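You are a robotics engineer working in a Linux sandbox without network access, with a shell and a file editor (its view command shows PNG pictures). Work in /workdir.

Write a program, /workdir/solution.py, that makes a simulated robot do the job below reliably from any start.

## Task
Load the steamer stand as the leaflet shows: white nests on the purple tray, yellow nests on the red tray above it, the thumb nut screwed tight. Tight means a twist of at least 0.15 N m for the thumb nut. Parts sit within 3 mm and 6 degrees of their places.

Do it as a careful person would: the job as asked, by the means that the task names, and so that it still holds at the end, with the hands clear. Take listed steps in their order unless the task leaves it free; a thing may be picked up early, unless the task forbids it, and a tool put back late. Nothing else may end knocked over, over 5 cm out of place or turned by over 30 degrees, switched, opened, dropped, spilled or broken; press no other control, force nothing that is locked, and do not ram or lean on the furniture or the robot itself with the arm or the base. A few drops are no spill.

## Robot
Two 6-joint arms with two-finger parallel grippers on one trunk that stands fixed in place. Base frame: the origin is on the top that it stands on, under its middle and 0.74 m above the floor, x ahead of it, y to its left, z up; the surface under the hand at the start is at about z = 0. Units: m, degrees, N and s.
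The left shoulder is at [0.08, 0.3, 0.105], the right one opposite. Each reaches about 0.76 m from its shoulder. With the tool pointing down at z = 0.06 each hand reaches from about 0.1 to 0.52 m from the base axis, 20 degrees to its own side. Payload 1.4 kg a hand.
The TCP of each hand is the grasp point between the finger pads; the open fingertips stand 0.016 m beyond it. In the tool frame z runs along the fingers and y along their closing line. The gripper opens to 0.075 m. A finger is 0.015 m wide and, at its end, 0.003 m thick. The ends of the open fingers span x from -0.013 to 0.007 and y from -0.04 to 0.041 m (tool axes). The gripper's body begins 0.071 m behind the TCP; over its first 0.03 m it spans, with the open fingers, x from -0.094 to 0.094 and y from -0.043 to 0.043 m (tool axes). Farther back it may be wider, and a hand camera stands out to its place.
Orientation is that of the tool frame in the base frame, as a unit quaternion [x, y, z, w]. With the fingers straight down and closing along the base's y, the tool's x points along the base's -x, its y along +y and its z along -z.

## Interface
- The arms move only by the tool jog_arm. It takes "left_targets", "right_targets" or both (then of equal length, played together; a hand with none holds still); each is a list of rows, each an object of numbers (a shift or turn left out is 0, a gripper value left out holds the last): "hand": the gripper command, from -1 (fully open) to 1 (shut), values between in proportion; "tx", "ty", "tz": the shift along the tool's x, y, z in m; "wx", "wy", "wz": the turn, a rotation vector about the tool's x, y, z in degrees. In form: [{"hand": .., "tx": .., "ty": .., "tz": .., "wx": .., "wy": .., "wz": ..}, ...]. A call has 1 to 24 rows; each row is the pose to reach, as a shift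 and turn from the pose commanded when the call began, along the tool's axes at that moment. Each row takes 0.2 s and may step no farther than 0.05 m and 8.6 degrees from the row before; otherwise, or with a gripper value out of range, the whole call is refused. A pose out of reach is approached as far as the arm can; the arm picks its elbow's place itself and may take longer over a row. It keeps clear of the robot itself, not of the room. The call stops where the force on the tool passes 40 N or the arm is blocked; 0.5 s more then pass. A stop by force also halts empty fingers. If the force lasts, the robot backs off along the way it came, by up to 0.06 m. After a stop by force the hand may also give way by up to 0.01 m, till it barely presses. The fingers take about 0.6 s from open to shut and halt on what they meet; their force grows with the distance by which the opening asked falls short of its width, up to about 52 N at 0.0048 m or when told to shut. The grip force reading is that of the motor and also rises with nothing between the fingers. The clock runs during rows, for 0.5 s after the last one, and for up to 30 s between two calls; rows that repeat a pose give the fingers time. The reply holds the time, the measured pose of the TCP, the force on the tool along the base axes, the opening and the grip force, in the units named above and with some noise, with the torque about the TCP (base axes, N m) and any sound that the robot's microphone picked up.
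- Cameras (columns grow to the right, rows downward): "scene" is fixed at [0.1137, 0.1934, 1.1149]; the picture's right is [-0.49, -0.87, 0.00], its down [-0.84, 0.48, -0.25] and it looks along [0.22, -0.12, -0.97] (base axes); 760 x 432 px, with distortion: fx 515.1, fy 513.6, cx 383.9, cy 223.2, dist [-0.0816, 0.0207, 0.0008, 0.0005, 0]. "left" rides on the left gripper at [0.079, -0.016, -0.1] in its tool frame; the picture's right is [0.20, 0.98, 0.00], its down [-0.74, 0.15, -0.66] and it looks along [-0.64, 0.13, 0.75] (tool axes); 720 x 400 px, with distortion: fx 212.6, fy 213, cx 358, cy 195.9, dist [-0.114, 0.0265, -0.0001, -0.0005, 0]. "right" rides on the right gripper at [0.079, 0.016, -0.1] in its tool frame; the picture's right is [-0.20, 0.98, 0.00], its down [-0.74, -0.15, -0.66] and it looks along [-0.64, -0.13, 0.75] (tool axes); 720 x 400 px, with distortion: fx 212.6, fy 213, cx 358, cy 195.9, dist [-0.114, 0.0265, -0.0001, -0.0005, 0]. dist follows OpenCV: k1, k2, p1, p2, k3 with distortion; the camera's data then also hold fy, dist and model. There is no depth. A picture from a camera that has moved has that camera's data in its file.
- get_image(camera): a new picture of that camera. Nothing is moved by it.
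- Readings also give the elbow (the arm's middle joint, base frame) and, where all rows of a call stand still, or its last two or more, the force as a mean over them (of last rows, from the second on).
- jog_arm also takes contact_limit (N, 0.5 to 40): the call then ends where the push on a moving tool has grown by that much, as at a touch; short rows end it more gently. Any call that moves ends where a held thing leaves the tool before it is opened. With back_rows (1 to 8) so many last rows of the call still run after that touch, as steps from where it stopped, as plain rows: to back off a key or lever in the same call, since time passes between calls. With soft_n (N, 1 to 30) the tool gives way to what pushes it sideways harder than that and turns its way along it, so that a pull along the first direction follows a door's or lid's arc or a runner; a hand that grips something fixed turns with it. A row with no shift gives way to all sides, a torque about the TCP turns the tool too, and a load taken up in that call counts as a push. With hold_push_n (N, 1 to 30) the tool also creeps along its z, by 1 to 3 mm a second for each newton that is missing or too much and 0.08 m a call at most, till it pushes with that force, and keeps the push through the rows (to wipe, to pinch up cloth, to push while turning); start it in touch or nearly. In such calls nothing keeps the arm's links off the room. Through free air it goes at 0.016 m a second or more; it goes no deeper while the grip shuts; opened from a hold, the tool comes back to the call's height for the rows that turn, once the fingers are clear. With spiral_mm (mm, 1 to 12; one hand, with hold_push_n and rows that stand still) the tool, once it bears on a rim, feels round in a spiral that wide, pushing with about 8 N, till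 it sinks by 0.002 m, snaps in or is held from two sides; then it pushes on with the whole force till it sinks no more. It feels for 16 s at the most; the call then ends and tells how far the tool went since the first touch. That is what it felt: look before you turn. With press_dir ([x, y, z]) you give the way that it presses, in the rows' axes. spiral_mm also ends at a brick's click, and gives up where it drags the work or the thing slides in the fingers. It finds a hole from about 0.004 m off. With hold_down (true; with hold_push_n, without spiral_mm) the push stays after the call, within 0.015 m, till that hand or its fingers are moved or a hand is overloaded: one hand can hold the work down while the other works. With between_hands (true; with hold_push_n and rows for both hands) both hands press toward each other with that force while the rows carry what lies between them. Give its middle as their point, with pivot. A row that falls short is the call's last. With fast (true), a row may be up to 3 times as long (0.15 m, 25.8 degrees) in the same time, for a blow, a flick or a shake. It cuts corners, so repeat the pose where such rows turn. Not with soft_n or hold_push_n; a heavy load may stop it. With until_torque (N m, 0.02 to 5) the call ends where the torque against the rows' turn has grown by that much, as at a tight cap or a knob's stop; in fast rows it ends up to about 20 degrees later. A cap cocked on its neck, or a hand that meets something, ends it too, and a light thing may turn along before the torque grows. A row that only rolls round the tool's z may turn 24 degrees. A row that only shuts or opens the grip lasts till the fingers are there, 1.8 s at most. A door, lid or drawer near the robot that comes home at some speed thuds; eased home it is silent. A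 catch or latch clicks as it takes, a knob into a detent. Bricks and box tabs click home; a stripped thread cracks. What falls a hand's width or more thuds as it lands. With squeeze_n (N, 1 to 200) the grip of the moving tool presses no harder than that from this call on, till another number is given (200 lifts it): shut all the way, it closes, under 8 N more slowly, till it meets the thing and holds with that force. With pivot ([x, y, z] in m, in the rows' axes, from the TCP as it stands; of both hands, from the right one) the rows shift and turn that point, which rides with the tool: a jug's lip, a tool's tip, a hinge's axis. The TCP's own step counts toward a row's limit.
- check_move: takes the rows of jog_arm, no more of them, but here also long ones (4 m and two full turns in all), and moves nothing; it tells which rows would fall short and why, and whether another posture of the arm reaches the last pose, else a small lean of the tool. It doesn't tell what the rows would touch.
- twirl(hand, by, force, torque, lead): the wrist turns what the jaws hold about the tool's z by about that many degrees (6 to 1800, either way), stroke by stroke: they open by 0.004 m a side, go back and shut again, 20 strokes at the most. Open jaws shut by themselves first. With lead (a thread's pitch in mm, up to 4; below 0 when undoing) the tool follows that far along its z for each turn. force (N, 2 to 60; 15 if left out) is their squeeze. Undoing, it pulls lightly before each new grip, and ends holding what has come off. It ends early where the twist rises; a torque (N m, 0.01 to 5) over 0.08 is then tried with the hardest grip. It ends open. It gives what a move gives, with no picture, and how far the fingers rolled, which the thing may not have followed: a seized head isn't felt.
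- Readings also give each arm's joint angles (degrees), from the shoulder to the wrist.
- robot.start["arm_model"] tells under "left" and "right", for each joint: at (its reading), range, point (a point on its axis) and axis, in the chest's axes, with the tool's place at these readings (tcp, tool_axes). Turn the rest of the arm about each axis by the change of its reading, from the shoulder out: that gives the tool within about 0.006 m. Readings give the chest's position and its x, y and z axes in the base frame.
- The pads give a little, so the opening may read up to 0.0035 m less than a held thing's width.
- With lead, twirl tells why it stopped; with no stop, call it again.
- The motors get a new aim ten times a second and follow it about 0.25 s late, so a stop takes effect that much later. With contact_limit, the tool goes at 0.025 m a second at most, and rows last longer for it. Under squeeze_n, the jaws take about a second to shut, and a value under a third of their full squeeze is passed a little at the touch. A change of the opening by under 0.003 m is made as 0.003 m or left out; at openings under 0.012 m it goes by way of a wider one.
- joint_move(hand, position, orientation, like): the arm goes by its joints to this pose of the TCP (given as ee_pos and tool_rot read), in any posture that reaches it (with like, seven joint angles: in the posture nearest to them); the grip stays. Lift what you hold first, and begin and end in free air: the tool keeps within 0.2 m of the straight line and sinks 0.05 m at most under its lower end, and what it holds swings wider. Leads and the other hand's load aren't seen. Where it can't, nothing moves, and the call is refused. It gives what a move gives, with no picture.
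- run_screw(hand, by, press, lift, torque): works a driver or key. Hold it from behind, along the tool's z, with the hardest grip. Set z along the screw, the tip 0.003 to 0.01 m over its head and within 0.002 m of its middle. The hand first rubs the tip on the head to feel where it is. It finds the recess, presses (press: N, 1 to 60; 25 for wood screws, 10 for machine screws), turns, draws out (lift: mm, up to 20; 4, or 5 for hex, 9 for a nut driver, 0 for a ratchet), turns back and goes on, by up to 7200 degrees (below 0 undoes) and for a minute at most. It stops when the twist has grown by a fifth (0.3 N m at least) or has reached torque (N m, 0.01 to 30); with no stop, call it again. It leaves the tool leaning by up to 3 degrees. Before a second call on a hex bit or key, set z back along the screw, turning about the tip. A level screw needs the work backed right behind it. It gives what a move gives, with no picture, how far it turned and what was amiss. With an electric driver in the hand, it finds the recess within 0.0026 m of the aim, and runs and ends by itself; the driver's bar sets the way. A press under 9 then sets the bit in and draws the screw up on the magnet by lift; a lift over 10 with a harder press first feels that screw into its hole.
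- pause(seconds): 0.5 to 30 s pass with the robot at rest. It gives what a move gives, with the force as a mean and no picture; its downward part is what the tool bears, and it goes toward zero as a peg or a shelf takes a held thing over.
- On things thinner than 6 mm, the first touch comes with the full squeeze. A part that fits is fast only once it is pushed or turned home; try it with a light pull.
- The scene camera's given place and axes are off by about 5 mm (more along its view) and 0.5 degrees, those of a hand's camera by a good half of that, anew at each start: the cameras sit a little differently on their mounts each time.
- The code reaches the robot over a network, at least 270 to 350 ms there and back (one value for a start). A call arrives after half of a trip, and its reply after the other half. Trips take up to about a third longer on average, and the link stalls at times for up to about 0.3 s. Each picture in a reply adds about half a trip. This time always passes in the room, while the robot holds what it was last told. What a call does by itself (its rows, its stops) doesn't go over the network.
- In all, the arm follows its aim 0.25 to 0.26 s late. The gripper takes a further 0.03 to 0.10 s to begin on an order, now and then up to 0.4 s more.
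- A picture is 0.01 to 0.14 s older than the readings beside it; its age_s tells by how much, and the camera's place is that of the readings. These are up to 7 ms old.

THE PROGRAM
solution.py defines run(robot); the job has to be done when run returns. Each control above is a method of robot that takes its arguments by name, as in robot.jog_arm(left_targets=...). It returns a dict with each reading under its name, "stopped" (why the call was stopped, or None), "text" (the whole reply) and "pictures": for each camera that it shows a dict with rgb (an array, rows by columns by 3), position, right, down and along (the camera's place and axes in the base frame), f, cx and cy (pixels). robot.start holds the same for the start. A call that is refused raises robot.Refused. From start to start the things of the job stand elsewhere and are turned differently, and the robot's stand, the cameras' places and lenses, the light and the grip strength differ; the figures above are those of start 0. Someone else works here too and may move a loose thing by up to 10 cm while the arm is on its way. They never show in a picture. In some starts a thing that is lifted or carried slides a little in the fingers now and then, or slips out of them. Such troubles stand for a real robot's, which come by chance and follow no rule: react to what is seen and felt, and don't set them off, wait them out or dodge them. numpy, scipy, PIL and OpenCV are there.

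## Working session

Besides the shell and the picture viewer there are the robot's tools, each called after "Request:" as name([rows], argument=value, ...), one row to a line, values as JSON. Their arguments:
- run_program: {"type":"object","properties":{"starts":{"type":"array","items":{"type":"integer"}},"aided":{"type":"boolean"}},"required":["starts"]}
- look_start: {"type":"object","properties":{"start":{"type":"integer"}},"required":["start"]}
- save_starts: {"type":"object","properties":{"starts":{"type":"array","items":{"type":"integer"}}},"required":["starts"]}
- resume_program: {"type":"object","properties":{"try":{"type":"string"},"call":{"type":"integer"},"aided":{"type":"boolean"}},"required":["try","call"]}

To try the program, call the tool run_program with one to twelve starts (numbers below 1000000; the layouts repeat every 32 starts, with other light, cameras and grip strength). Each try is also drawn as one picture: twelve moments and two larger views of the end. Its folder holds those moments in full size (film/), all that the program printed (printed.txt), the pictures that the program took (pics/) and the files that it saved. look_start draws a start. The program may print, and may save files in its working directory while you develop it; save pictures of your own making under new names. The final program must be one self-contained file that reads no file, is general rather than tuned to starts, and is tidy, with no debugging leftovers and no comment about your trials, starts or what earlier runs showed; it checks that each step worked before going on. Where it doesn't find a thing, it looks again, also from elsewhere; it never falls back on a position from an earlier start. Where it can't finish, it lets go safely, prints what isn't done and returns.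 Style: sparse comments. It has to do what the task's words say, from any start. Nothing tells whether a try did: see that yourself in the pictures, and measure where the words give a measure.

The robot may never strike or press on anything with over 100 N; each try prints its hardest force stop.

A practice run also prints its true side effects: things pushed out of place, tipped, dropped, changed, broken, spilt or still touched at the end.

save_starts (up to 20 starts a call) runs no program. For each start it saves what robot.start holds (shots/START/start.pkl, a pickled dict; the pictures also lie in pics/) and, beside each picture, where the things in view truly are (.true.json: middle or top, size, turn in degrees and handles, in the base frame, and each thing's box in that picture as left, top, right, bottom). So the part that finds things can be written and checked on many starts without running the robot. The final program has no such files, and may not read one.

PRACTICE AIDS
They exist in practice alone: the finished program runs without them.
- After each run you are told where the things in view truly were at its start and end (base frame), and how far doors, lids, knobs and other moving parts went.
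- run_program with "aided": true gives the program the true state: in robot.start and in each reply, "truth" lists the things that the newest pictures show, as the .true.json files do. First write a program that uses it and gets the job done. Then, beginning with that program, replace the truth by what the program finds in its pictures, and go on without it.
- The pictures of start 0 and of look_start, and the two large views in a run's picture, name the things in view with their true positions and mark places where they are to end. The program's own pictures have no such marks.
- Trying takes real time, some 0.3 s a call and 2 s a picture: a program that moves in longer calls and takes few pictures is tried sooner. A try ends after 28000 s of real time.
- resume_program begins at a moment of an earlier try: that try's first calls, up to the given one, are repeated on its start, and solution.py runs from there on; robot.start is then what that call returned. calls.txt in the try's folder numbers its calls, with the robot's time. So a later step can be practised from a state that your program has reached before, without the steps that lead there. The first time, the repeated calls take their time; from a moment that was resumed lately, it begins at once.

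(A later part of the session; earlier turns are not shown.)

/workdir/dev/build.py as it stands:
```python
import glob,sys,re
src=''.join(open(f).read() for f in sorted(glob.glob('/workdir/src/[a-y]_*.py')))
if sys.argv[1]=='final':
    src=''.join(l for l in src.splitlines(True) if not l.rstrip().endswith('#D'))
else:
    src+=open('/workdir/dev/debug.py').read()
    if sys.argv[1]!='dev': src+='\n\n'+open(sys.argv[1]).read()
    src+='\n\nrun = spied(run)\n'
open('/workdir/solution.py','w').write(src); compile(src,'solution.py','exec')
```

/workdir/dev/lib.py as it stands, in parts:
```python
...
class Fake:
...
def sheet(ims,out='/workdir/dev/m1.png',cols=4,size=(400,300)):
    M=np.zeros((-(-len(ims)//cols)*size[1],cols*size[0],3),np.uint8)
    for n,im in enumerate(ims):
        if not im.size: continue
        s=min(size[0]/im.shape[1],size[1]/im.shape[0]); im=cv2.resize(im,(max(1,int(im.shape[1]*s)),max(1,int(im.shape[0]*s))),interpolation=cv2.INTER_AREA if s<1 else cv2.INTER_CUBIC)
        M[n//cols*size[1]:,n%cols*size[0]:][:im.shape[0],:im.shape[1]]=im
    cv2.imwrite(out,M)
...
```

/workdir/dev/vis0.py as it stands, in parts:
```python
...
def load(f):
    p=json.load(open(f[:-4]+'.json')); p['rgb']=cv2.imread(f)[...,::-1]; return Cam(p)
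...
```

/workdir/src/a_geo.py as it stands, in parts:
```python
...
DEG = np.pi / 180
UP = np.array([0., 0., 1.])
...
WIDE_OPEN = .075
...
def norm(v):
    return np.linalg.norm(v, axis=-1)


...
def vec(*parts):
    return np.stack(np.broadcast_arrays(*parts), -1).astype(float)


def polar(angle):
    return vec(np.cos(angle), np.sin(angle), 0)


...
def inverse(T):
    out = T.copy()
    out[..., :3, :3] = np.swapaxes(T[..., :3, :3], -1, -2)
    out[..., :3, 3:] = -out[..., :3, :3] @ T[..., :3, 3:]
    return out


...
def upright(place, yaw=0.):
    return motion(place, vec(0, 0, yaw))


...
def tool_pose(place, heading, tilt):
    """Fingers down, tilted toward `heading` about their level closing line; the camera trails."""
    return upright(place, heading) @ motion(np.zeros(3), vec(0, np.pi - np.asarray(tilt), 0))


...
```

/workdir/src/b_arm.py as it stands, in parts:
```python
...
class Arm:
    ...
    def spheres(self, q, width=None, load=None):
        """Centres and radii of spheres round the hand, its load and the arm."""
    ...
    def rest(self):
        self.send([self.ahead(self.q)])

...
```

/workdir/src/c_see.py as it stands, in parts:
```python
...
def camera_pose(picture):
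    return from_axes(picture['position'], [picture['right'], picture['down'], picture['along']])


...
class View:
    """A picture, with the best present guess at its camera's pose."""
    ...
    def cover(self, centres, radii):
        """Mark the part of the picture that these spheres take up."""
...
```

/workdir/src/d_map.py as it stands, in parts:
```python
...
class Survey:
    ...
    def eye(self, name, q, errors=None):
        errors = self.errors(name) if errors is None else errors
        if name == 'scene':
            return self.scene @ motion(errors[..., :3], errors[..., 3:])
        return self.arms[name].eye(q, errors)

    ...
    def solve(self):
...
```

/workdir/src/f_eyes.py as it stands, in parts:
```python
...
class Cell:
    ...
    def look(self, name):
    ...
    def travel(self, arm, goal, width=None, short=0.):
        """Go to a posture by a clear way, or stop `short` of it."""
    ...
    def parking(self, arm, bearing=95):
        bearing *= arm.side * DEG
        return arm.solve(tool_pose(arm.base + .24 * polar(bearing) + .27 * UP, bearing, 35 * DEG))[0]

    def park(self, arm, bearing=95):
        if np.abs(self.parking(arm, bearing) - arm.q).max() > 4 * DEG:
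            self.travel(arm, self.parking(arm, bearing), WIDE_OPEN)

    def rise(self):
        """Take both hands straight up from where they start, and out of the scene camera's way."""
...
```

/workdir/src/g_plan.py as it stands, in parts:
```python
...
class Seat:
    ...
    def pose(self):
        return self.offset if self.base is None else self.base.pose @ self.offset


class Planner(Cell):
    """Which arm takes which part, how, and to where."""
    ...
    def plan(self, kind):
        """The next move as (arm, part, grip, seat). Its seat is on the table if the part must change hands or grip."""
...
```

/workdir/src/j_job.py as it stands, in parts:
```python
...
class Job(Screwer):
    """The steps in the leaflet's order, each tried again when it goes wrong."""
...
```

```bash
cd /workdir && cat > dev/x10.py <<'E'
LOOKOUTS = np.array([(75, 100), (30, 100), (-25, 100), (-55, -80), (-10, -80), (35, -80)]) * DEG
def run(robot):
    job = Job(robot)
    job.rise()
    for arm in job.arms.values():
        for bearing, roll in arm.side * LOOKOUTS:
            q = arm.solve(tool_pose(arm.base + .28 * polar(bearing) + .27 * UP, bearing, 30 * DEG) @ upright(np.zeros(3), roll))[0]
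            job.travel(arm, q, WIDE_OPEN)
            arm.rest()
            job.look(arm.name)
        job.park(arm)
E
python dev/build.py dev/x10.py; cp -r src src_021
```

```text
(no output)
```

Request:
run_program(starts=[4,147,150,153,110,112,120,10,23,5,28,6], aided=true)

```text
start 4: the program ran to its end; ended at 106 s after 48 calls; force stops 0; side effects: none; picture: runs/025_start4/film.png
truly, at the start (base frame, m): steamer stand middle [0.361, 0.082, 0.074], turned 138.0 degrees; purple lined steaming tray middle [0.425, 0.348, 0.025], turned 25.0 degrees; white noodle nest middle [0.467, -0.039, 0.009], turned 5.0 degrees; white noodle nest middle [0.572, 0.079, 0.009], turned 75.0 degrees; white noodle nest middle [0.547, 0.203, 0.009], turned 99.0 degrees; white noodle nest middle [0.657, 0.167, 0.009], turned -171.0 degrees; red lined steaming tray middle [0.13, -0.098, 0.025], turned -44.0 degrees; yellow noodle nest middle [0.29, 0.211, 0.009], turned -104.0 degrees; yellow noodle nest middle [0.372, -0.334, 0.009], turned -68.0 degrees; yellow noodle nest middle [0.326, -0.178, 0.009], turned 127.0 degrees; yellow noodle nest middle [0.252, -0.275, 0.009], turned -136.0 degrees; thumb nut middle [0.28, -0.011, 0.012], turned -95.0 degrees; stiff dough ball middle [0.643, 0.481, 0.023], turned 45.0 degrees; plunger cap middle [0.697, 0.378, 0.011], turned 45.0 degrees; steamer leaflet middle [0.602, -0.122, 0.133], turned -135.0 degrees; stiff dough ball middle [0.686, 0.523, 0.023], turned 45.0 degrees
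truly, at the end (base frame, m): steamer stand middle [0.361, 0.082, 0.074], turned 138.0 degrees; purple lined steaming tray middle [0.425, 0.348, 0.025], turned 25.0 degrees; white noodle nest middle [0.467, -0.039, 0.009], turned 5.0 degrees; white noodle nest middle [0.572, 0.079, 0.009], turned 75.0 degrees; white noodle nest middle [0.547, 0.203, 0.009], turned 99.0 degrees; white noodle nest middle [0.657, 0.167, 0.009], turned -171.0 degrees; red lined steaming tray middle [0.13, -0.098, 0.025], turned -44.0 degrees; yellow noodle nest middle [0.29, 0.211, 0.009], turned -104.0 degrees; yellow noodle nest middle [0.372, -0.334, 0.009], turned -68.0 degrees; yellow noodle nest middle [0.326, -0.178, 0.009], turned 127.0 degrees; yellow noodle nest middle [0.252, -0.275, 0.009], turned -136.0 degrees; thumb nut middle [0.28, -0.011, 0.012], turned -95.0 degrees

start 147: the program ran to its end; ended at 103 s after 48 calls; force stops 0; side effects: none; picture: runs/025_start147/film.png
truly, at the start (base frame, m): steamer stand middle [0.325, 0.059, 0.074], turned -88.0 degrees; purple lined steaming tray middle [0.27, 0.287, 0.025], turned 65.0 degrees; white noodle nest middle [0.478, 0.197, 0.009], turned -107.0 degrees; white noodle nest middle [0.633, 0.369, 0.009], turned -103.0 degrees; white noodle nest middle [0.504, 0.31, 0.009], turned 160.0 degrees; white noodle nest middle [0.494, 0.423, 0.009], turned 48.0 degrees; red lined steaming tray middle [0.307, -0.268, 0.025], turned 73.0 degrees; yellow noodle nest middle [0.467, 0.094, 0.009], turned -130.0 degrees; yellow noodle nest middle [0.494, -0.034, 0.009], turned 151.0 degrees; yellow noodle nest middle [0.497, -0.13, 0.009], turned 157.0 degrees; yellow noodle nest middle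 [0.608, -0.241, 0.009], turned 116.0 degrees; plunger cap middle [0.375, 0.51, 0.011], turned 90.0 degrees; stiff dough ball middle [0.265, 0.545, 0.023], turned 90.0 degrees; plunger peg middle [0.375, 0.585, 0.053], turned 90.0 degrees; stiff dough ball middle [0.265, 0.605, 0.023], turned 90.0 degrees; steamer leaflet middle [0.663, 0.042, 0.133], turned -91.0 degrees
truly, at the end (base frame, m): steamer stand middle [0.325, 0.059, 0.074], turned -88.0 degrees; purple lined steaming tray middle [0.27, 0.287, 0.025], turned 65.0 degrees; white noodle nest middle [0.478, 0.197, 0.009], turned -107.0 degrees; white noodle nest middle [0.633, 0.369, 0.009], turned -103.0 degrees; white noodle nest middle [0.504, 0.31, 0.009], turned 160.0 degrees; white noodle nest middle [0.494, 0.423, 0.009], turned 48.0 degrees; red lined steaming tray middle [0.307, -0.268, 0.025], turned 73.0 degrees; yellow noodle nest middle [0.467, 0.094, 0.009], turned -130.0 degrees; yellow noodle nest middle [0.494, -0.034, 0.009], turned 151.0 degrees; yellow noodle nest middle [0.497, -0.13, 0.009], turned 157.0 degrees; yellow noodle nest middle [0.608, -0.241, 0.009], turned 116.0 degrees; stiff dough ball middle [0.265, 0.545, 0.023], turned 90.0 degrees; stiff dough ball middle [0.265, 0.605, 0.023], turned 90.0 degrees; stiff dough ball middle [0.265, 0.665, 0.023], turned 90.0 degrees; plunger peg middle [0.375, 0.585, 0.053], turned 90.0 degrees; plunger cap middle [0.375, 0.51, 0.011], turned 90.0 degrees

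start 150: the program ran to its end; ended at 103 s after 48 calls; force stops 0; side effects: none; picture: runs/025_start150/film.png
truly, at the start (base frame, m): steamer stand middle [0.298, 0.139, 0.074], turned 98.0 degrees; purple lined steaming tray middle [0.29, 0.433, 0.025], turned 8.0 degrees; white noodle nest middle [0.449, 0.233, 0.009], turned -90.0 degrees; white noodle nest middle [0.496, 0.31, 0.009], turned 103.0 degrees; white noodle nest middle [0.506, 0.412, 0.009], turned 163.0 degrees; white noodle nest middle [0.631, 0.5, 0.009], turned -68.0 degrees; red lined steaming tray middle [0.325, -0.129, 0.025], turned 176.0 degrees; yellow noodle nest middle [0.446, 0.149, 0.009], turned -176.0 degrees; yellow noodle nest middle [0.452, 0.054, 0.009], turned 171.0 degrees; yellow noodle nest middle [0.486, -0.068, 0.009], turned 178.0 degrees; yellow noodle nest middle [0.626, -0.13, 0.009], turned -164.0 degrees; thumb nut middle [0.157, 0.106, 0.012], turned 82.0 degrees; steamer leaflet middle [0.675, 0.176, 0.133], turned -89.0 degrees; plunger cap middle [0.375, 0.61, 0.011], turned 90.0 degrees; stiff dough ball middle [0.265, 0.645, 0.023], turned 90.0 degrees; plunger peg middle [0.375, 0.685, 0.053], turned 90.0 degrees
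truly, at the end (base frame, m): steamer stand middle [0.298, 0.139, 0.074], turned 98.0 degrees; purple lined steaming tray middle [0.29, 0.433, 0.025], turned 8.0 degrees; white noodle nest middle [0.496, 0.31, 0.009], turned 103.0 degrees; white noodle nest middle [0.506, 0.412, 0.009], turned 163.0 degrees; white noodle nest middle [0.631, 0.5, 0.009], turned -68.0 degrees; red lined steaming tray middle [0.325, -0.129, 0.025], turned 176.0 degrees; yellow noodle nest middle [0.452, 0.054, 0.009], turned 171.0 degrees; yellow noodle nest middle [0.626, -0.13, 0.009], turned -164.0 degrees; thumb nut middle [0.157, 0.106, 0.012], turned 82.0 degrees; stiff dough ball middle [0.265, 0.645, 0.023], turned 90.0 degrees; stiff dough ball middle [0.265, 0.705, 0.023], turned 90.0 degrees; stiff dough ball middle [0.265, 0.765, 0.023], turned 90.0 degrees; plunger cap middle [0.375, 0.61, 0.011], turned 90.0 degrees; plunger peg middle [0.375, 0.685, 0.053], turned 90.0 degrees

start 153: the program ran to its end; ended at 106 s after 48 calls; force stops 0; side effects: none; picture: runs/025_start153/film.png
truly, at the start (base frame, m): steamer stand middle [0.342, 0.169, 0.074], turned -87.0 degrees; purple lined steaming tray middle [0.287, 0.43, 0.025], turned -6.0 degrees; white noodle nest middle [0.495, 0.165, 0.009], turned -169.0 degrees; white noodle nest middle [0.144, 0.14, 0.009], turned 75.0 degrees; white noodle nest middle [0.465, 0.382, 0.009], turned 42.0 degrees; white noodle nest middle [0.445, 0.524, 0.009], turned 14.0 degrees; red lined steaming tray middle [0.278, -0.14, 0.025], turned -101.0 degrees; yellow noodle nest middle [0.503, 0.287, 0.009], turned 168.0 degrees; yellow noodle nest middle [0.503, 0.034, 0.009], turned 128.0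 degrees; yellow noodle nest middle [0.541, -0.082, 0.009], turned -165.0 degrees; yellow noodle nest middle [0.577, -0.195, 0.009], turned 112.0 degrees; thumb nut middle [0.173, 0.057, 0.012], turned 132.0 degrees; steamer leaflet middle [0.666, 0.219, 0.133], turned -92.0 degrees; plunger cap middle [0.375, 0.61, 0.011], turned 90.0 degrees; stiff dough ball middle [0.265, 0.645, 0.023], turned 90.0 degrees; plunger peg middle [0.375, 0.685, 0.053], turned 90.0 degrees
truly, at the end (base frame, m): steamer stand middle [0.342, 0.169, 0.074], turned -87.0 degrees; purple lined steaming tray middle [0.287, 0.43, 0.025], turned -6.0 degrees; white noodle nest middle [0.495, 0.165, 0.009], turned -169.0 degrees; white noodle nest middle [0.144, 0.14, 0.009], turned 75.0 degrees; white noodle nest middle [0.465, 0.382, 0.009], turned 42.0 degrees; white noodle nest middle [0.445, 0.524, 0.009], turned 14.0 degrees; red lined steaming tray middle [0.278, -0.14, 0.025], turned -101.0 degrees; yellow noodle nest middle [0.503, 0.287, 0.009], turned 168.0 degrees; yellow noodle nest middle [0.503, 0.034, 0.009], turned 128.0 degrees; yellow noodle nest middle [0.541, -0.082, 0.009], turned -165.0 degrees; yellow noodle nest middle [0.577, -0.195, 0.009], turned 112.0 degrees; thumb nut middle [0.173, 0.057, 0.012], turned 132.0 degrees; stiff dough ball middle [0.265, 0.645, 0.023], turned 90.0 degrees; stiff dough ball middle [0.265, 0.705, 0.023], turned 90.0 degrees; stiff dough ball middle [0.265, 0.765, 0.023], turned 90.0 degrees; plunger cap middle [0.375, 0.61, 0.011], turned 90.0 degrees

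start 110: the program ran to its end; ended at 103 s after 48 calls; force stops 0; side effects: none; picture: runs/025_start110/film.png
truly, at the start (base frame, m): steamer stand middle [0.365, -0.232, 0.074], turned -91.0 degrees; purple lined steaming tray middle [0.21, 0.034, 0.025], turned 133.0 degrees; white noodle nest middle [0.495, -0.18, 0.009], turned 90.0 degrees; white noodle nest middle [0.496, -0.081, 0.009], turned 131.0 degrees; white noodle nest middle [0.416, 0.088, 0.009], turned 35.0 degrees; white noodle nest middle [0.596, 0.119, 0.009], turned -166.0 degrees; red lined steaming tray middle [0.228, -0.504, 0.025], turned 19.0 degrees; yellow noodle nest middle [0.507, -0.279, 0.009], turned -20.0 degrees; yellow noodle nest middle [0.629, -0.586, 0.009], turned -131.0 degrees; yellow noodle nest middle [0.467, -0.418, 0.009], turned 92.0 degrees; yellow noodle nest middle [0.432, -0.575, 0.009], turned 91.0 degrees; thumb nut middle [0.225, -0.287, 0.012], turned -121.0 degrees; plunger peg middle [0.375, 0.285, 0.053], turned 90.0 degrees; plunger cap middle [0.375, 0.21, 0.011], turned 90.0 degrees; knurled collar middle [0.375, 0.375, 0.007], turned 90.0 degrees; pale plunger bar middle [0.485, 0.34, 0.008], turned -91.0 degrees
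truly, at the end (base frame, m): steamer stand middle [0.365, -0.232, 0.074], turned -91.0 degrees; purple lined steaming tray middle [0.21, 0.034, 0.025], turned 133.0 degrees; white noodle nest middle [0.496, -0.081, 0.009], turned 131.0 degrees; white noodle nest middle [0.416, 0.088, 0.009], turned 35.0 degrees; red lined steaming tray middle [0.228, -0.504, 0.025], turned 19.0 degrees; yellow noodle nest middle [0.507, -0.279, 0.009], turned -20.0 degrees; yellow noodle nest middle [0.629, -0.586, 0.009], turned -131.0 degrees; yellow noodle nest middle [0.467, -0.418, 0.009], turned 92.0 degrees; yellow noodle nest middle [0.432, -0.575, 0.009], turned 91.0 degrees; thumb nut middle [0.225, -0.287, 0.012], turned -121.0 degrees; six-sided die ring middle [0.27, 0.67, 0.018], turned -90.0 degrees; stiff dough ball middle [0.265, 0.365, 0.023], turned 90.0 degrees; stiff dough ball middle [0.265, 0.305, 0.023], turned 90.0 degrees

start 112: the program ran to its end; ended at 104 s after 48 calls; force stops 0; side effects: none; picture: runs/025_start112/film.png
truly, at the start (base frame, m): steamer stand middle [0.322, -0.115, 0.074], turned -81.0 degrees; purple lined steaming tray middle [0.229, 0.139, 0.025], turned 75.0 degrees; white noodle nest middle [0.489, -0.054, 0.009], turned 86.0 degrees; white noodle nest middle [0.562, 0.226, 0.009], turned -137.0 degrees; white noodle nest middle [0.423, 0.063, 0.009], turned 106.0 degrees; white noodle nest middle [0.413, 0.209, 0.009], turned 30.0 degrees; red lined steaming tray middle [0.296, -0.52, 0.025], turned -153.0 degrees; yellow noodle nest middle [0.408, -0.292, 0.009], turned -148.0 degrees; yellow noodle nest middle [0.262, -0.305, 0.009], turned -13.0 degrees; yellow noodle nest middle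 [0.498, -0.323, 0.009], turned 172.0 degrees; yellow noodle nest middle [0.55, -0.463, 0.009], turned -138.0 degrees; thumb nut middle [0.141, -0.154, 0.012], turned -57.0 degrees; plunger cap middle [0.375, 0.31, 0.011], turned 90.0 degrees; plunger peg middle [0.375, 0.385, 0.053], turned 90.0 degrees; stiff dough ball middle [0.265, 0.345, 0.023], turned 90.0 degrees; stiff dough ball middle [0.265, 0.405, 0.023], turned 90.0 degrees
truly, at the end (base frame, m): steamer stand middle [0.322, -0.115, 0.074], turned -81.0 degrees; purple lined steaming tray middle [0.229, 0.139, 0.025], turned 75.0 degrees; white noodle nest middle [0.562, 0.226, 0.009], turned -137.0 degrees; white noodle nest middle [0.423, 0.063, 0.009], turned 106.0 degrees; white noodle nest middle [0.413, 0.209, 0.009], turned 30.0 degrees; red lined steaming tray middle [0.296, -0.52, 0.025], turned -153.0 degrees; yellow noodle nest middle [0.408, -0.292, 0.009], turned -148.0 degrees; yellow noodle nest middle [0.262, -0.305, 0.009], turned -13.0 degrees; thumb nut middle [0.141, -0.154, 0.012], turned -57.0 degrees; stiff dough ball middle [0.265, 0.465, 0.023], turned 90.0 degrees; stiff dough ball middle [0.265, 0.405, 0.023], turned 90.0 degrees; stiff dough ball middle [0.265, 0.345, 0.023], turned 90.0 degrees; six-sided die ring middle [0.27, 0.77, 0.018], turned -90.0 degrees; knurled collar middle [0.375, 0.475, 0.007], turned 90.0 degrees

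start 120: the program ran to its end; ended at 104 s after 48 calls; force stops 0; side effects: none; picture: runs/025_start120/film.png
truly, at the start (base frame, m): steamer stand middle [0.233, -0.024, 0.074], turned 80.0 degrees; purple lined steaming tray middle [0.295, 0.228, 0.025], turned 124.0 degrees; white noodle nest middle [0.386, 0.027, 0.009], turned -154.0 degrees; white noodle nest middle [0.493, 0.309, 0.009], turned 111.0 degrees; white noodle nest middle [0.506, 0.155, 0.009], turned 140.0 degrees; white noodle nest middle [0.578, 0.279, 0.009], turned 166.0 degrees; red lined steaming tray middle [0.299, -0.351, 0.025], turned 177.0 degrees; yellow noodle nest middle [0.389, -0.181, 0.009], turned 12.0 degrees; yellow noodle nest middle [0.516, -0.156, 0.009], turned -101.0 degrees; yellow noodle nest middle [0.589, -0.292, 0.009], turned -140.0 degrees; yellow noodle nest middle [0.537, -0.442, 0.009], turned 95.0 degrees; thumb nut middle [0.314, -0.178, 0.012], turned 47.0 degrees; plunger cap middle [0.375, 0.41, 0.011], turned 90.0 degrees; plunger peg middle [0.375, 0.485, 0.053], turned 90.0 degrees; stiff dough ball middle [0.265, 0.445, 0.023], turned 90.0 degrees; stiff dough ball middle [0.265, 0.505, 0.023], turned 90.0 degrees
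truly, at the end (base frame, m): steamer stand middle [0.233, -0.024, 0.074], turned 80.0 degrees; purple lined steaming tray middle [0.295, 0.228, 0.025], turned 124.0 degrees; white noodle nest middle [0.493, 0.309, 0.009], turned 111.0 degrees; white noodle nest middle [0.506, 0.155, 0.009], turned 140.0 degrees; white noodle nest middle [0.578, 0.279, 0.009], turned 166.0 degrees; red lined steaming tray middle [0.299, -0.351, 0.025], turned 177.0 degrees; yellow noodle nest middle [0.389, -0.181, 0.009], turned 12.0 degrees; yellow noodle nest middle [0.537, -0.442, 0.009], turned 95.0 degrees; stiff dough ball middle [0.265, 0.565, 0.023], turned 90.0 degrees; stiff dough ball middle [0.265, 0.505, 0.023], turned 90.0 degrees; stiff dough ball middle [0.265, 0.445, 0.023], turned 90.0 degrees; plunger peg middle [0.375, 0.485, 0.053], turned 90.0 degrees; knurled collar middle [0.375, 0.575, 0.007], turned 90.0 degrees

start 10: the program ran to its end; ended at 108 s after 48 calls; force stops 0; side effects: none; picture: runs/025_start10/film.png
truly, at the start (base frame, m): steamer stand middle [0.337, -0.213, 0.074], turned -73.0 degrees; purple lined steaming tray middle [0.284, 0.056, 0.025], turned 14.0 degrees; white noodle nest middle [0.519, -0.18, 0.009], turned 93.0 degrees; white noodle nest middle [0.506, -0.094, 0.009], turned 134.0 degrees; white noodle nest middle [0.502, 0.033, 0.009], turned 177.0 degrees; white noodle nest middle [0.588, 0.078, 0.009], turned -154.0 degrees; red lined steaming tray middle [0.216, -0.572, 0.025], turned 142.0 degrees; yellow noodle nest middle [0.493, -0.278, 0.009], turned -121.0 degrees; yellow noodle nest middle [0.449, -0.369, 0.009], turned 79.0 degrees; yellow noodle nest middle [0.428, -0.489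, 0.009], turned 54.0 degrees; yellow noodle nest middle [0.505, -0.623, 0.009], turned 168.0 degrees; thumb nut middle [0.158, -0.307, 0.012], turned -156.0 degrees; plunger peg middle [0.375, 0.285, 0.053], turned 90.0 degrees; plunger cap middle [0.375, 0.21, 0.011], turned 90.0 degrees; knurled collar middle [0.375, 0.375, 0.007], turned 90.0 degrees; pale plunger bar middle [0.485, 0.34, 0.008], turned -91.0 degrees
truly, at the end (base frame, m): steamer stand middle [0.337, -0.213, 0.074], turned -73.0 degrees; purple lined steaming tray middle [0.284, 0.056, 0.025], turned 14.0 degrees; white noodle nest middle [0.519, -0.18, 0.009], turned 93.0 degrees; white noodle nest middle [0.506, -0.094, 0.009], turned 134.0 degrees; white noodle nest middle [0.502, 0.033, 0.009], turned 177.0 degrees; white noodle nest middle [0.588, 0.078, 0.009], turned -154.0 degrees; red lined steaming tray middle [0.216, -0.572, 0.025], turned 142.0 degrees; yellow noodle nest middle [0.493, -0.278, 0.009], turned -121.0 degrees; yellow noodle nest middle [0.449, -0.369, 0.009], turned 79.0 degrees; yellow noodle nest middle [0.428, -0.489, 0.009], turned 54.0 degrees; yellow noodle nest middle [0.505, -0.623, 0.009], turned 168.0 degrees; thumb nut middle [0.158, -0.307, 0.012], turned -156.0 degrees; six-sided die ring middle [0.27, 0.67, 0.018], turned -90.0 degrees; stiff dough ball middle [0.265, 0.365, 0.023], turned 90.0 degrees; stiff dough ball middle [0.265, 0.305, 0.023], turned 90.0 degrees; stiff dough ball middle [0.265, 0.245, 0.023], turned 90.0 degrees

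start 23: the program ran to its end; ended at 105 s after 48 calls; force stops 0; side effects: none; picture: runs/025_start23/film.png
truly, at the start (base frame, m): steamer stand middle [0.298, -0.187, 0.074], turned -1.0 degrees; purple lined steaming tray middle [0.276, 0.014, 0.025], turned -88.0 degrees; white noodle nest middle [0.442, -0.202, 0.009], turned -174.0 degrees; white noodle nest middle [0.464, -0.093, 0.009], turned 119.0 degrees; white noodle nest middle [0.458, 0.019, 0.009], turned 34.0 degrees; white noodle nest middle [0.562, 0.075, 0.009], turned -146.0 degrees; red lined steaming tray middle [0.215, -0.524, 0.025], turned -151.0 degrees; yellow noodle nest middle [0.412, -0.421, 0.009], turned -163.0 degrees; yellow noodle nest middle [0.443, -0.308, 0.009], turned -111.0 degrees; yellow noodle nest middle [0.362, -0.342, 0.009], turned 1.0 degrees; yellow noodle nest middle [0.474, -0.629, 0.009], turned -98.0 degrees; thumb nut middle [0.165, -0.326, 0.012], turned -168.0 degrees; plunger peg middle [0.375, 0.285, 0.053], turned 90.0 degrees; plunger cap middle [0.375, 0.21, 0.011], turned 90.0 degrees; knurled collar middle [0.375, 0.375, 0.007], turned 90.0 degrees; pale plunger bar middle [0.485, 0.34, 0.008], turned -91.0 degrees
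truly, at the end (base frame, m): steamer stand middle [0.298, -0.187, 0.074], turned -1.0 degrees; purple lined steaming tray middle [0.276, 0.014, 0.025], turned -88.0 degrees; white noodle nest middle [0.442, -0.202, 0.009], turned -174.0 degrees; white noodle nest middle [0.464, -0.093, 0.009], turned 119.0 degrees; white noodle nest middle [0.458, 0.019, 0.009], turned 34.0 degrees; white noodle nest middle [0.562, 0.075, 0.009], turned -146.0 degrees; red lined steaming tray middle [0.215, -0.524, 0.025], turned -151.0 degrees; yellow noodle nest middle [0.412, -0.421, 0.009], turned -163.0 degrees; yellow noodle nest middle [0.443, -0.308, 0.009], turned -111.0 degrees; yellow noodle nest middle [0.362, -0.342, 0.009], turned 1.0 degrees; yellow noodle nest middle [0.474, -0.629, 0.009], turned -98.0 degrees; thumb nut middle [0.165, -0.326, 0.012], turned -168.0 degrees; stiff dough ball middle [0.265, 0.365, 0.023], turned 90.0 degrees; six-sided die ring middle [0.27, 0.67, 0.018], turned -90.0 degrees; stiff dough ball middle [0.265, 0.305, 0.023], turned 90.0 degrees; stiff dough ball middle [0.265, 0.245, 0.023], turned 90.0 degrees

start 5: the program ran to its end; ended at 102 s after 48 calls; force stops 0; side effects: none; picture: runs/025_start5/film.png
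truly, at the start (base frame, m): steamer stand middle [0.34, -0.251, 0.074], turned -81.0 degrees; purple lined steaming tray middle [0.229, -0.017, 0.025], turned -99.0 degrees; white noodle nest middle [0.485, -0.203, 0.009], turned 89.0 degrees; white noodle nest middle [0.409, -0.035, 0.009], turned 53.0 degrees; white noodle nest middle [0.506, -0.014, 0.009], turned 118.0 degrees; white noodle nest middle [0.444, 0.095, 0.009], turned 144.0 degrees; red lined steaming tray middle [0.171, -0.526, 0.025], turned 118.0 degrees; yellow noodle nest middle [0.504, -0.317, 0.009], turned 91.0 degrees; yellow noodle nest middle [0.425, -0.441, 0.009], turned 90.0 degrees; yellow noodle nest middle [0.56, -0.552, 0.009], turned 138.0 degrees; yellow noodle nest middle [0.464, -0.607, 0.009], turned -43.0 degrees; thumb nut middle [0.17, -0.273, 0.012], turned 117.0 degrees; plunger peg middle [0.375, 0.285, 0.053], turned 90.0 degrees; plunger cap middle [0.375, 0.21, 0.011], turned 90.0 degrees; knurled collar middle [0.375, 0.375, 0.007], turned 90.0 degrees; pale plunger bar middle [0.485, 0.34, 0.008], turned -91.0 degrees
truly, at the end (base frame, m): steamer stand middle [0.34, -0.251, 0.074], turned -81.0 degrees; purple lined steaming tray middle [0.229, -0.017, 0.025], turned -99.0 degrees; white noodle nest middle [0.485, -0.203, 0.009], turned 89.0 degrees; white noodle nest middle [0.409, -0.035, 0.009], turned 53.0 degrees; white noodle nest middle [0.506, -0.014, 0.009], turned 118.0 degrees; white noodle nest middle [0.444, 0.095, 0.009], turned 144.0 degrees; red lined steaming tray middle [0.171, -0.526, 0.025], turned 118.0 degrees; yellow noodle nest middle [0.504, -0.317, 0.009], turned 91.0 degrees; yellow noodle nest middle [0.425, -0.441, 0.009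], turned 90.0 degrees; yellow noodle nest middle [0.56, -0.552, 0.009], turned 138.0 degrees; yellow noodle nest middle [0.464, -0.607, 0.009], turned -43.0 degrees; thumb nut middle [0.17, -0.273, 0.012], turned 117.0 degrees; stiff dough ball middle [0.265, 0.365, 0.023], turned 90.0 degrees; six-sided die ring middle [0.27, 0.67, 0.018], turned -90.0 degrees; stiff dough ball middle [0.265, 0.305, 0.023], turned 90.0 degrees; stiff dough ball middle [0.265, 0.245, 0.023], turned 90.0 degrees

start 28: the program ran to its end; ended at 104 s after 48 calls; force stops 0; side effects: none; picture: runs/025_start28/film.png
truly, at the start (base frame, m): steamer stand middle [0.335, -0.247, 0.074], turned -102.0 degrees; purple lined steaming tray middle [0.324, 0.061, 0.025], turned -6.0 degrees; white noodle nest middle [0.474, -0.186, 0.009], turned 91.0 degrees; white noodle nest middle [0.499, -0.071, 0.009], turned 143.0 degrees; white noodle nest middle [0.571, 0.047, 0.009], turned 102.0 degrees; white noodle nest middle [0.568, 0.141, 0.009], turned -8.0 degrees; red lined steaming tray middle [0.228, -0.531, 0.025], turned -50.0 degrees; yellow noodle nest middle [0.512, -0.335, 0.009], turned 152.0 degrees; yellow noodle nest middle [0.431, -0.599, 0.009], turned -157.0 degrees; yellow noodle nest middle [0.424, -0.483, 0.009], turned 61.0 degrees; yellow noodle nest middle [0.578, -0.523, 0.009], turned 164.0 degrees; thumb nut middle [0.176, -0.299, 0.012], turned 61.0 degrees; plunger peg middle [0.375, 0.285, 0.053], turned 90.0 degrees; plunger cap middle [0.375, 0.21, 0.011], turned 90.0 degrees; knurled collar middle [0.375, 0.375, 0.007], turned 90.0 degrees; pale plunger bar middle [0.485, 0.34, 0.008], turned -91.0 degrees
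truly, at the end (base frame, m): steamer stand middle [0.335, -0.247, 0.074], turned -102.0 degrees; purple lined steaming tray middle [0.324, 0.061, 0.025], turned -6.0 degrees; white noodle nest middle [0.474, -0.186, 0.009], turned 91.0 degrees; white noodle nest middle [0.499, -0.071, 0.009], turned 143.0 degrees; white noodle nest middle [0.571, 0.047, 0.009], turned 102.0 degrees; white noodle nest middle [0.568, 0.141, 0.009], turned -8.0 degrees; red lined steaming tray middle [0.228, -0.531, 0.025], turned -50.0 degrees; yellow noodle nest middle [0.512, -0.335, 0.009], turned 152.0 degrees; yellow noodle nest middle [0.431, -0.599, 0.009], turned -157.0 degrees; yellow noodle nest middle [0.424, -0.483, 0.009], turned 61.0 degrees; yellow noodle nest middle [0.578, -0.523, 0.009], turned 164.0 degrees; thumb nut middle [0.176, -0.299, 0.012], turned 61.0 degrees; six-sided die ring middle [0.27, 0.67, 0.018], turned -90.0 degrees; stiff dough ball middle [0.265, 0.365, 0.023], turned 90.0 degrees; stiff dough ball middle [0.265, 0.305, 0.023], turned 90.0 degrees; stiff dough ball middle [0.265, 0.245, 0.023], turned 90.0 degrees

start 6: the program ran to its end; ended at 103 s after 48 calls; force stops 0; side effects: none; picture: runs/025_start6/film.png
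truly, at the start (base frame, m): steamer stand middle [0.351, -0.212, 0.074], turned -89.0 degrees; purple lined steaming tray middle [0.199, 0.044, 0.025], turned 69.0 degrees; white noodle nest middle [0.483, -0.225, 0.009], turned 92.0 degrees; white noodle nest middle [0.463, -0.075, 0.009], turned 131.0 degrees; white noodle nest middle [0.388, 0.054, 0.009], turned -156.0 degrees; white noodle nest middle [0.563, 0.127, 0.009], turned -159.0 degrees; red lined steaming tray middle [0.235, -0.488, 0.025], turned -75.0 degrees; yellow noodle nest middle [0.416, -0.411, 0.009], turned 151.0 degrees; yellow noodle nest middle [0.17, -0.285, 0.009], turned 19.0 degrees; yellow noodle nest middle [0.439, -0.568, 0.009], turned 164.0 degrees; yellow noodle nest middle [0.646, -0.532, 0.009], turned 0.0 degrees; thumb nut middle [0.24, -0.325, 0.012], turned 90.0 degrees; plunger peg middle [0.375, 0.285, 0.053], turned 90.0 degrees; plunger cap middle [0.375, 0.21, 0.011], turned 90.0 degrees; knurled collar middle [0.375, 0.375, 0.007], turned 90.0 degrees; pale plunger bar middle [0.485, 0.34, 0.008], turned -91.0 degrees
truly, at the end (base frame, m): steamer stand middle [0.351, -0.212, 0.074], turned -89.0 degrees; purple lined steaming tray middle [0.199, 0.044, 0.025], turned 69.0 degrees; white noodle nest middle [0.483, -0.225, 0.009], turned 92.0 degrees; white noodle nest middle [0.463, -0.075, 0.009], turned 131.0 degrees; white noodle nest middle [0.388, 0.054, 0.009], turned -156.0 degrees; white noodle nest middle [0.563, 0.127, 0.009], turned -159.0 degrees; red lined steaming tray middle [0.235, -0.488, 0.025], turned -75.0 degrees; yellow noodle nest middle [0.416, -0.411, 0.009], turned 151.0 degrees; yellow noodle nest middle [0.17, -0.285, 0.009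], turned 19.0 degrees; yellow noodle nest middle [0.439, -0.568, 0.009], turned 164.0 degrees; yellow noodle nest middle [0.646, -0.532, 0.009], turned 0.0 degrees; thumb nut middle [0.24, -0.325, 0.012], turned 90.0 degrees; stiff dough ball middle [0.265, 0.365, 0.023], turned 90.0 degrees; six-sided die ring middle [0.27, 0.67, 0.018], turned -90.0 degrees; stiff dough ball middle [0.265, 0.305, 0.023], turned 90.0 degrees; stiff dough ball middle [0.265, 0.245, 0.023], turned 90.0 degrees
```

```bash
cd /workdir && cat > dev/ov.py <<'E'
exec(open('/workdir/dev/lib.py').read())
def overview(run):
    start,log=pickle.load(open(f'/workdir/runs/{run}/log.pkl','rb')); P=[]; T={}
    for name,k,r in log:
        for t in r.get('truth') or []:
            T[(t['name'],tuple(np.round(t.get('centre',[0,0,0]),2)))]=t
        if name=='get_image':
            p=r['pictures'][k['camera']]; P.append((k['camera'],{**p,'rgb':cv2.imdecode(p['rgb'],1)}))
    return start,P,list(T.values())
RUNS=sorted(d.split('/')[-1] for d in glob.glob('/workdir/runs/025_*'))
if __name__=='__main__':
    start,P,T=overview(sys.argv[1])
    sheet([cv2.rotate(p['rgb'][...,::-1].copy(),cv2.ROTATE_180) for n,p in P],cols=3,size=(540,300))
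E
python dev/ov.py 025_start4
```

```text
(no output)
```

View /workdir/dev/m1.png

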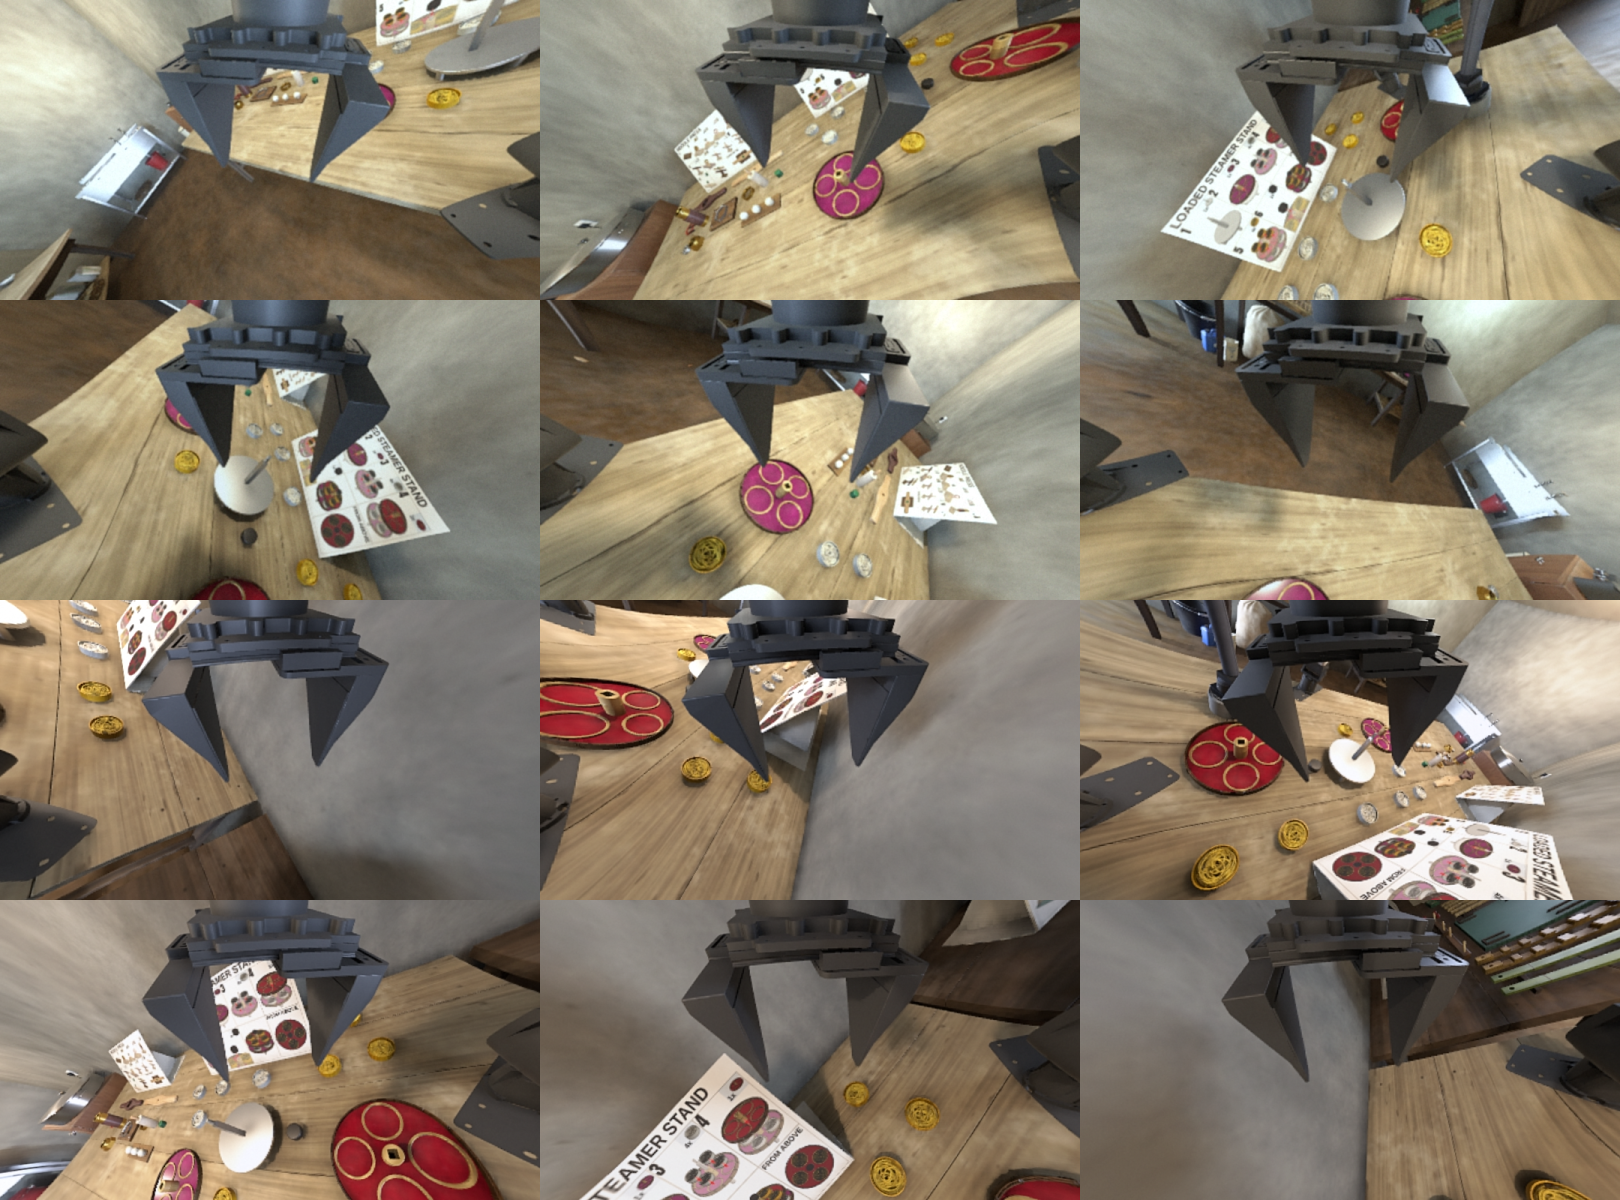

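```bash
cd /workdir && cat > dev/a5.py <<'E'
__name__='x'; exec(open('/workdir/dev/ov.py').read())
ims=[]
for run in RUNS:
    start,P,T=overview(run); c=Planner(Fake(start)); V=[]
    for a in c.arms.values(): a.q=c.parking(a); a.width=.075
    out=[]
    for n,p in P:
        arm=c.arms[n]; q=arm.solve(camera_pose(p)@inverse(arm.mount),arm.q,False,-DEG)[0]; arm.q=q
        v=View(n,p,q,arm.eye(q))
        ce,r=arm.spheres(q); v.cover(ce,r+.002); V.append(v)
        rgb,ok=v.plan(np.arange(.1,.45,.005),np.arange(-.45,.45,.005),0)
        out.append('%3d,%.2f,%.2f'%(*(lambda m:(m[0],m[1]/m[0],m[2]/m[0]))(np.median(rgb[ok],0)),))
    print(run[9:].ljust(3),' '.join(out))
    x,y=np.arange(-.1,.9,.004),np.arange(-.85,.85,.004); cells=vec(x[:,None],y,0)
    S=0;W=1e-6
    for v in V:
        rgb,ok=v.plan(x,y,0); d=v.pose[:3,3]-cells; w=(ok*d[...,2]**2/norm(d)**4)**3
        S=S+rgb*w[...,None]; W=W+w
    ims.append(cv2.rotate((S/W[...,None]).astype(np.uint8)[...,::-1].copy(),cv2.ROTATE_180))
sheet(ims,cols=4,size=(425,250))
E
python dev/a5.py
```

```text
10  195,0.82,0.57 188,0.82,0.58 184,0.82,0.59 192,0.81,0.59 189,0.83,0.58 215,0.83,0.59 173,0.85,0.62 171,0.84,0.61 187,0.84,0.62 179,0.82,0.60 173,0.85,0.63 184,0.84,0.60
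110 165,0.84,0.60 163,0.81,0.60 144,0.82,0.61 153,0.81,0.62 151,0.84,0.59 177,0.84,0.60 168,0.85,0.62 179,0.84,0.61 171,0.84,0.61 161,0.81,0.60 157,0.85,0.63 163,0.83,0.59
112 153,0.83,0.57 142,0.81,0.59 126,0.83,0.58 126,0.84,0.59 138,0.83,0.59 144,0.83,0.58 146,0.85,0.62 151,0.84,0.60 155,0.85,0.61 159,0.85,0.62 141,0.84,0.58 140,0.84,0.58
120 192,0.87,0.67 187,0.88,0.67 172,0.86,0.65 162,0.86,0.67 170,0.86,0.67 199,0.89,0.69 148,0.89,0.66 163,0.87,0.65 168,0.86,0.66 147,0.87,0.65 145,0.84,0.61 139,0.73,0.52
147 120,0.77,0.67 132,0.86,0.63 117,0.84,0.64 115,0.83,0.64 131,0.80,0.65 112,0.82,0.65 141,0.85,0.63 144,0.86,0.65 162,0.87,0.66 137,0.87,0.65 139,0.84,0.63 139,0.86,0.64
150 146,0.80,0.61 134,0.82,0.60 139,0.82,0.61 132,0.81,0.60 149,0.77,0.62 133,0.78,0.61 137,0.79,0.56 139,0.83,0.60 150,0.81,0.59 140,0.82,0.58 144,0.82,0.59 132,0.83,0.60
153 169,0.79,0.56 171,0.80,0.54 162,0.80,0.55 149,0.79,0.55 175,0.76,0.55 129,0.70,0.54 154,0.79,0.56 182,0.85,0.60 176,0.85,0.61 172,0.86,0.60 146,0.85,0.59 156,0.85,0.60
23  152,0.86,0.61 154,0.86,0.61 141,0.86,0.62 139,0.83,0.63 136,0.86,0.60 164,0.87,0.61 132,0.89,0.67 156,0.88,0.63 176,0.89,0.65 133,0.83,0.64 152,0.88,0.64 158,0.87,0.63
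28  199,0.84,0.61 213,0.84,0.61 193,0.83,0.61 177,0.83,0.61 184,0.85,0.61 227,0.85,0.62 201,0.84,0.62 217,0.84,0.62 200,0.83,0.62 180,0.78,0.60 174,0.84,0.62 180,0.83,0.59
4   184,0.90,0.70 151,0.84,0.64 151,0.90,0.67 152,0.91,0.68 178,0.87,0.67 168,0.90,0.69 167,0.84,0.63 162,0.83,0.62 173,0.82,0.63 148,0.79,0.60 129,0.82,0.60 140,0.83,0.63
5   227,0.83,0.62 201,0.79,0.59 185,0.80,0.60 198,0.78,0.61 192,0.83,0.61 231,0.83,0.62 194,0.84,0.64 199,0.82,0.63 219,0.83,0.63 203,0.79,0.62 209,0.83,0.63 202,0.82,0.60
6   189,0.87,0.66 178,0.81,0.61 169,0.84,0.64 164,0.84,0.67 164,0.87,0.65 187,0.87,0.66 173,0.91,0.70 175,0.87,0.69 191,0.90,0.71 171,0.87,0.68 156,0.89,0.69 165,0.86,0.65
```

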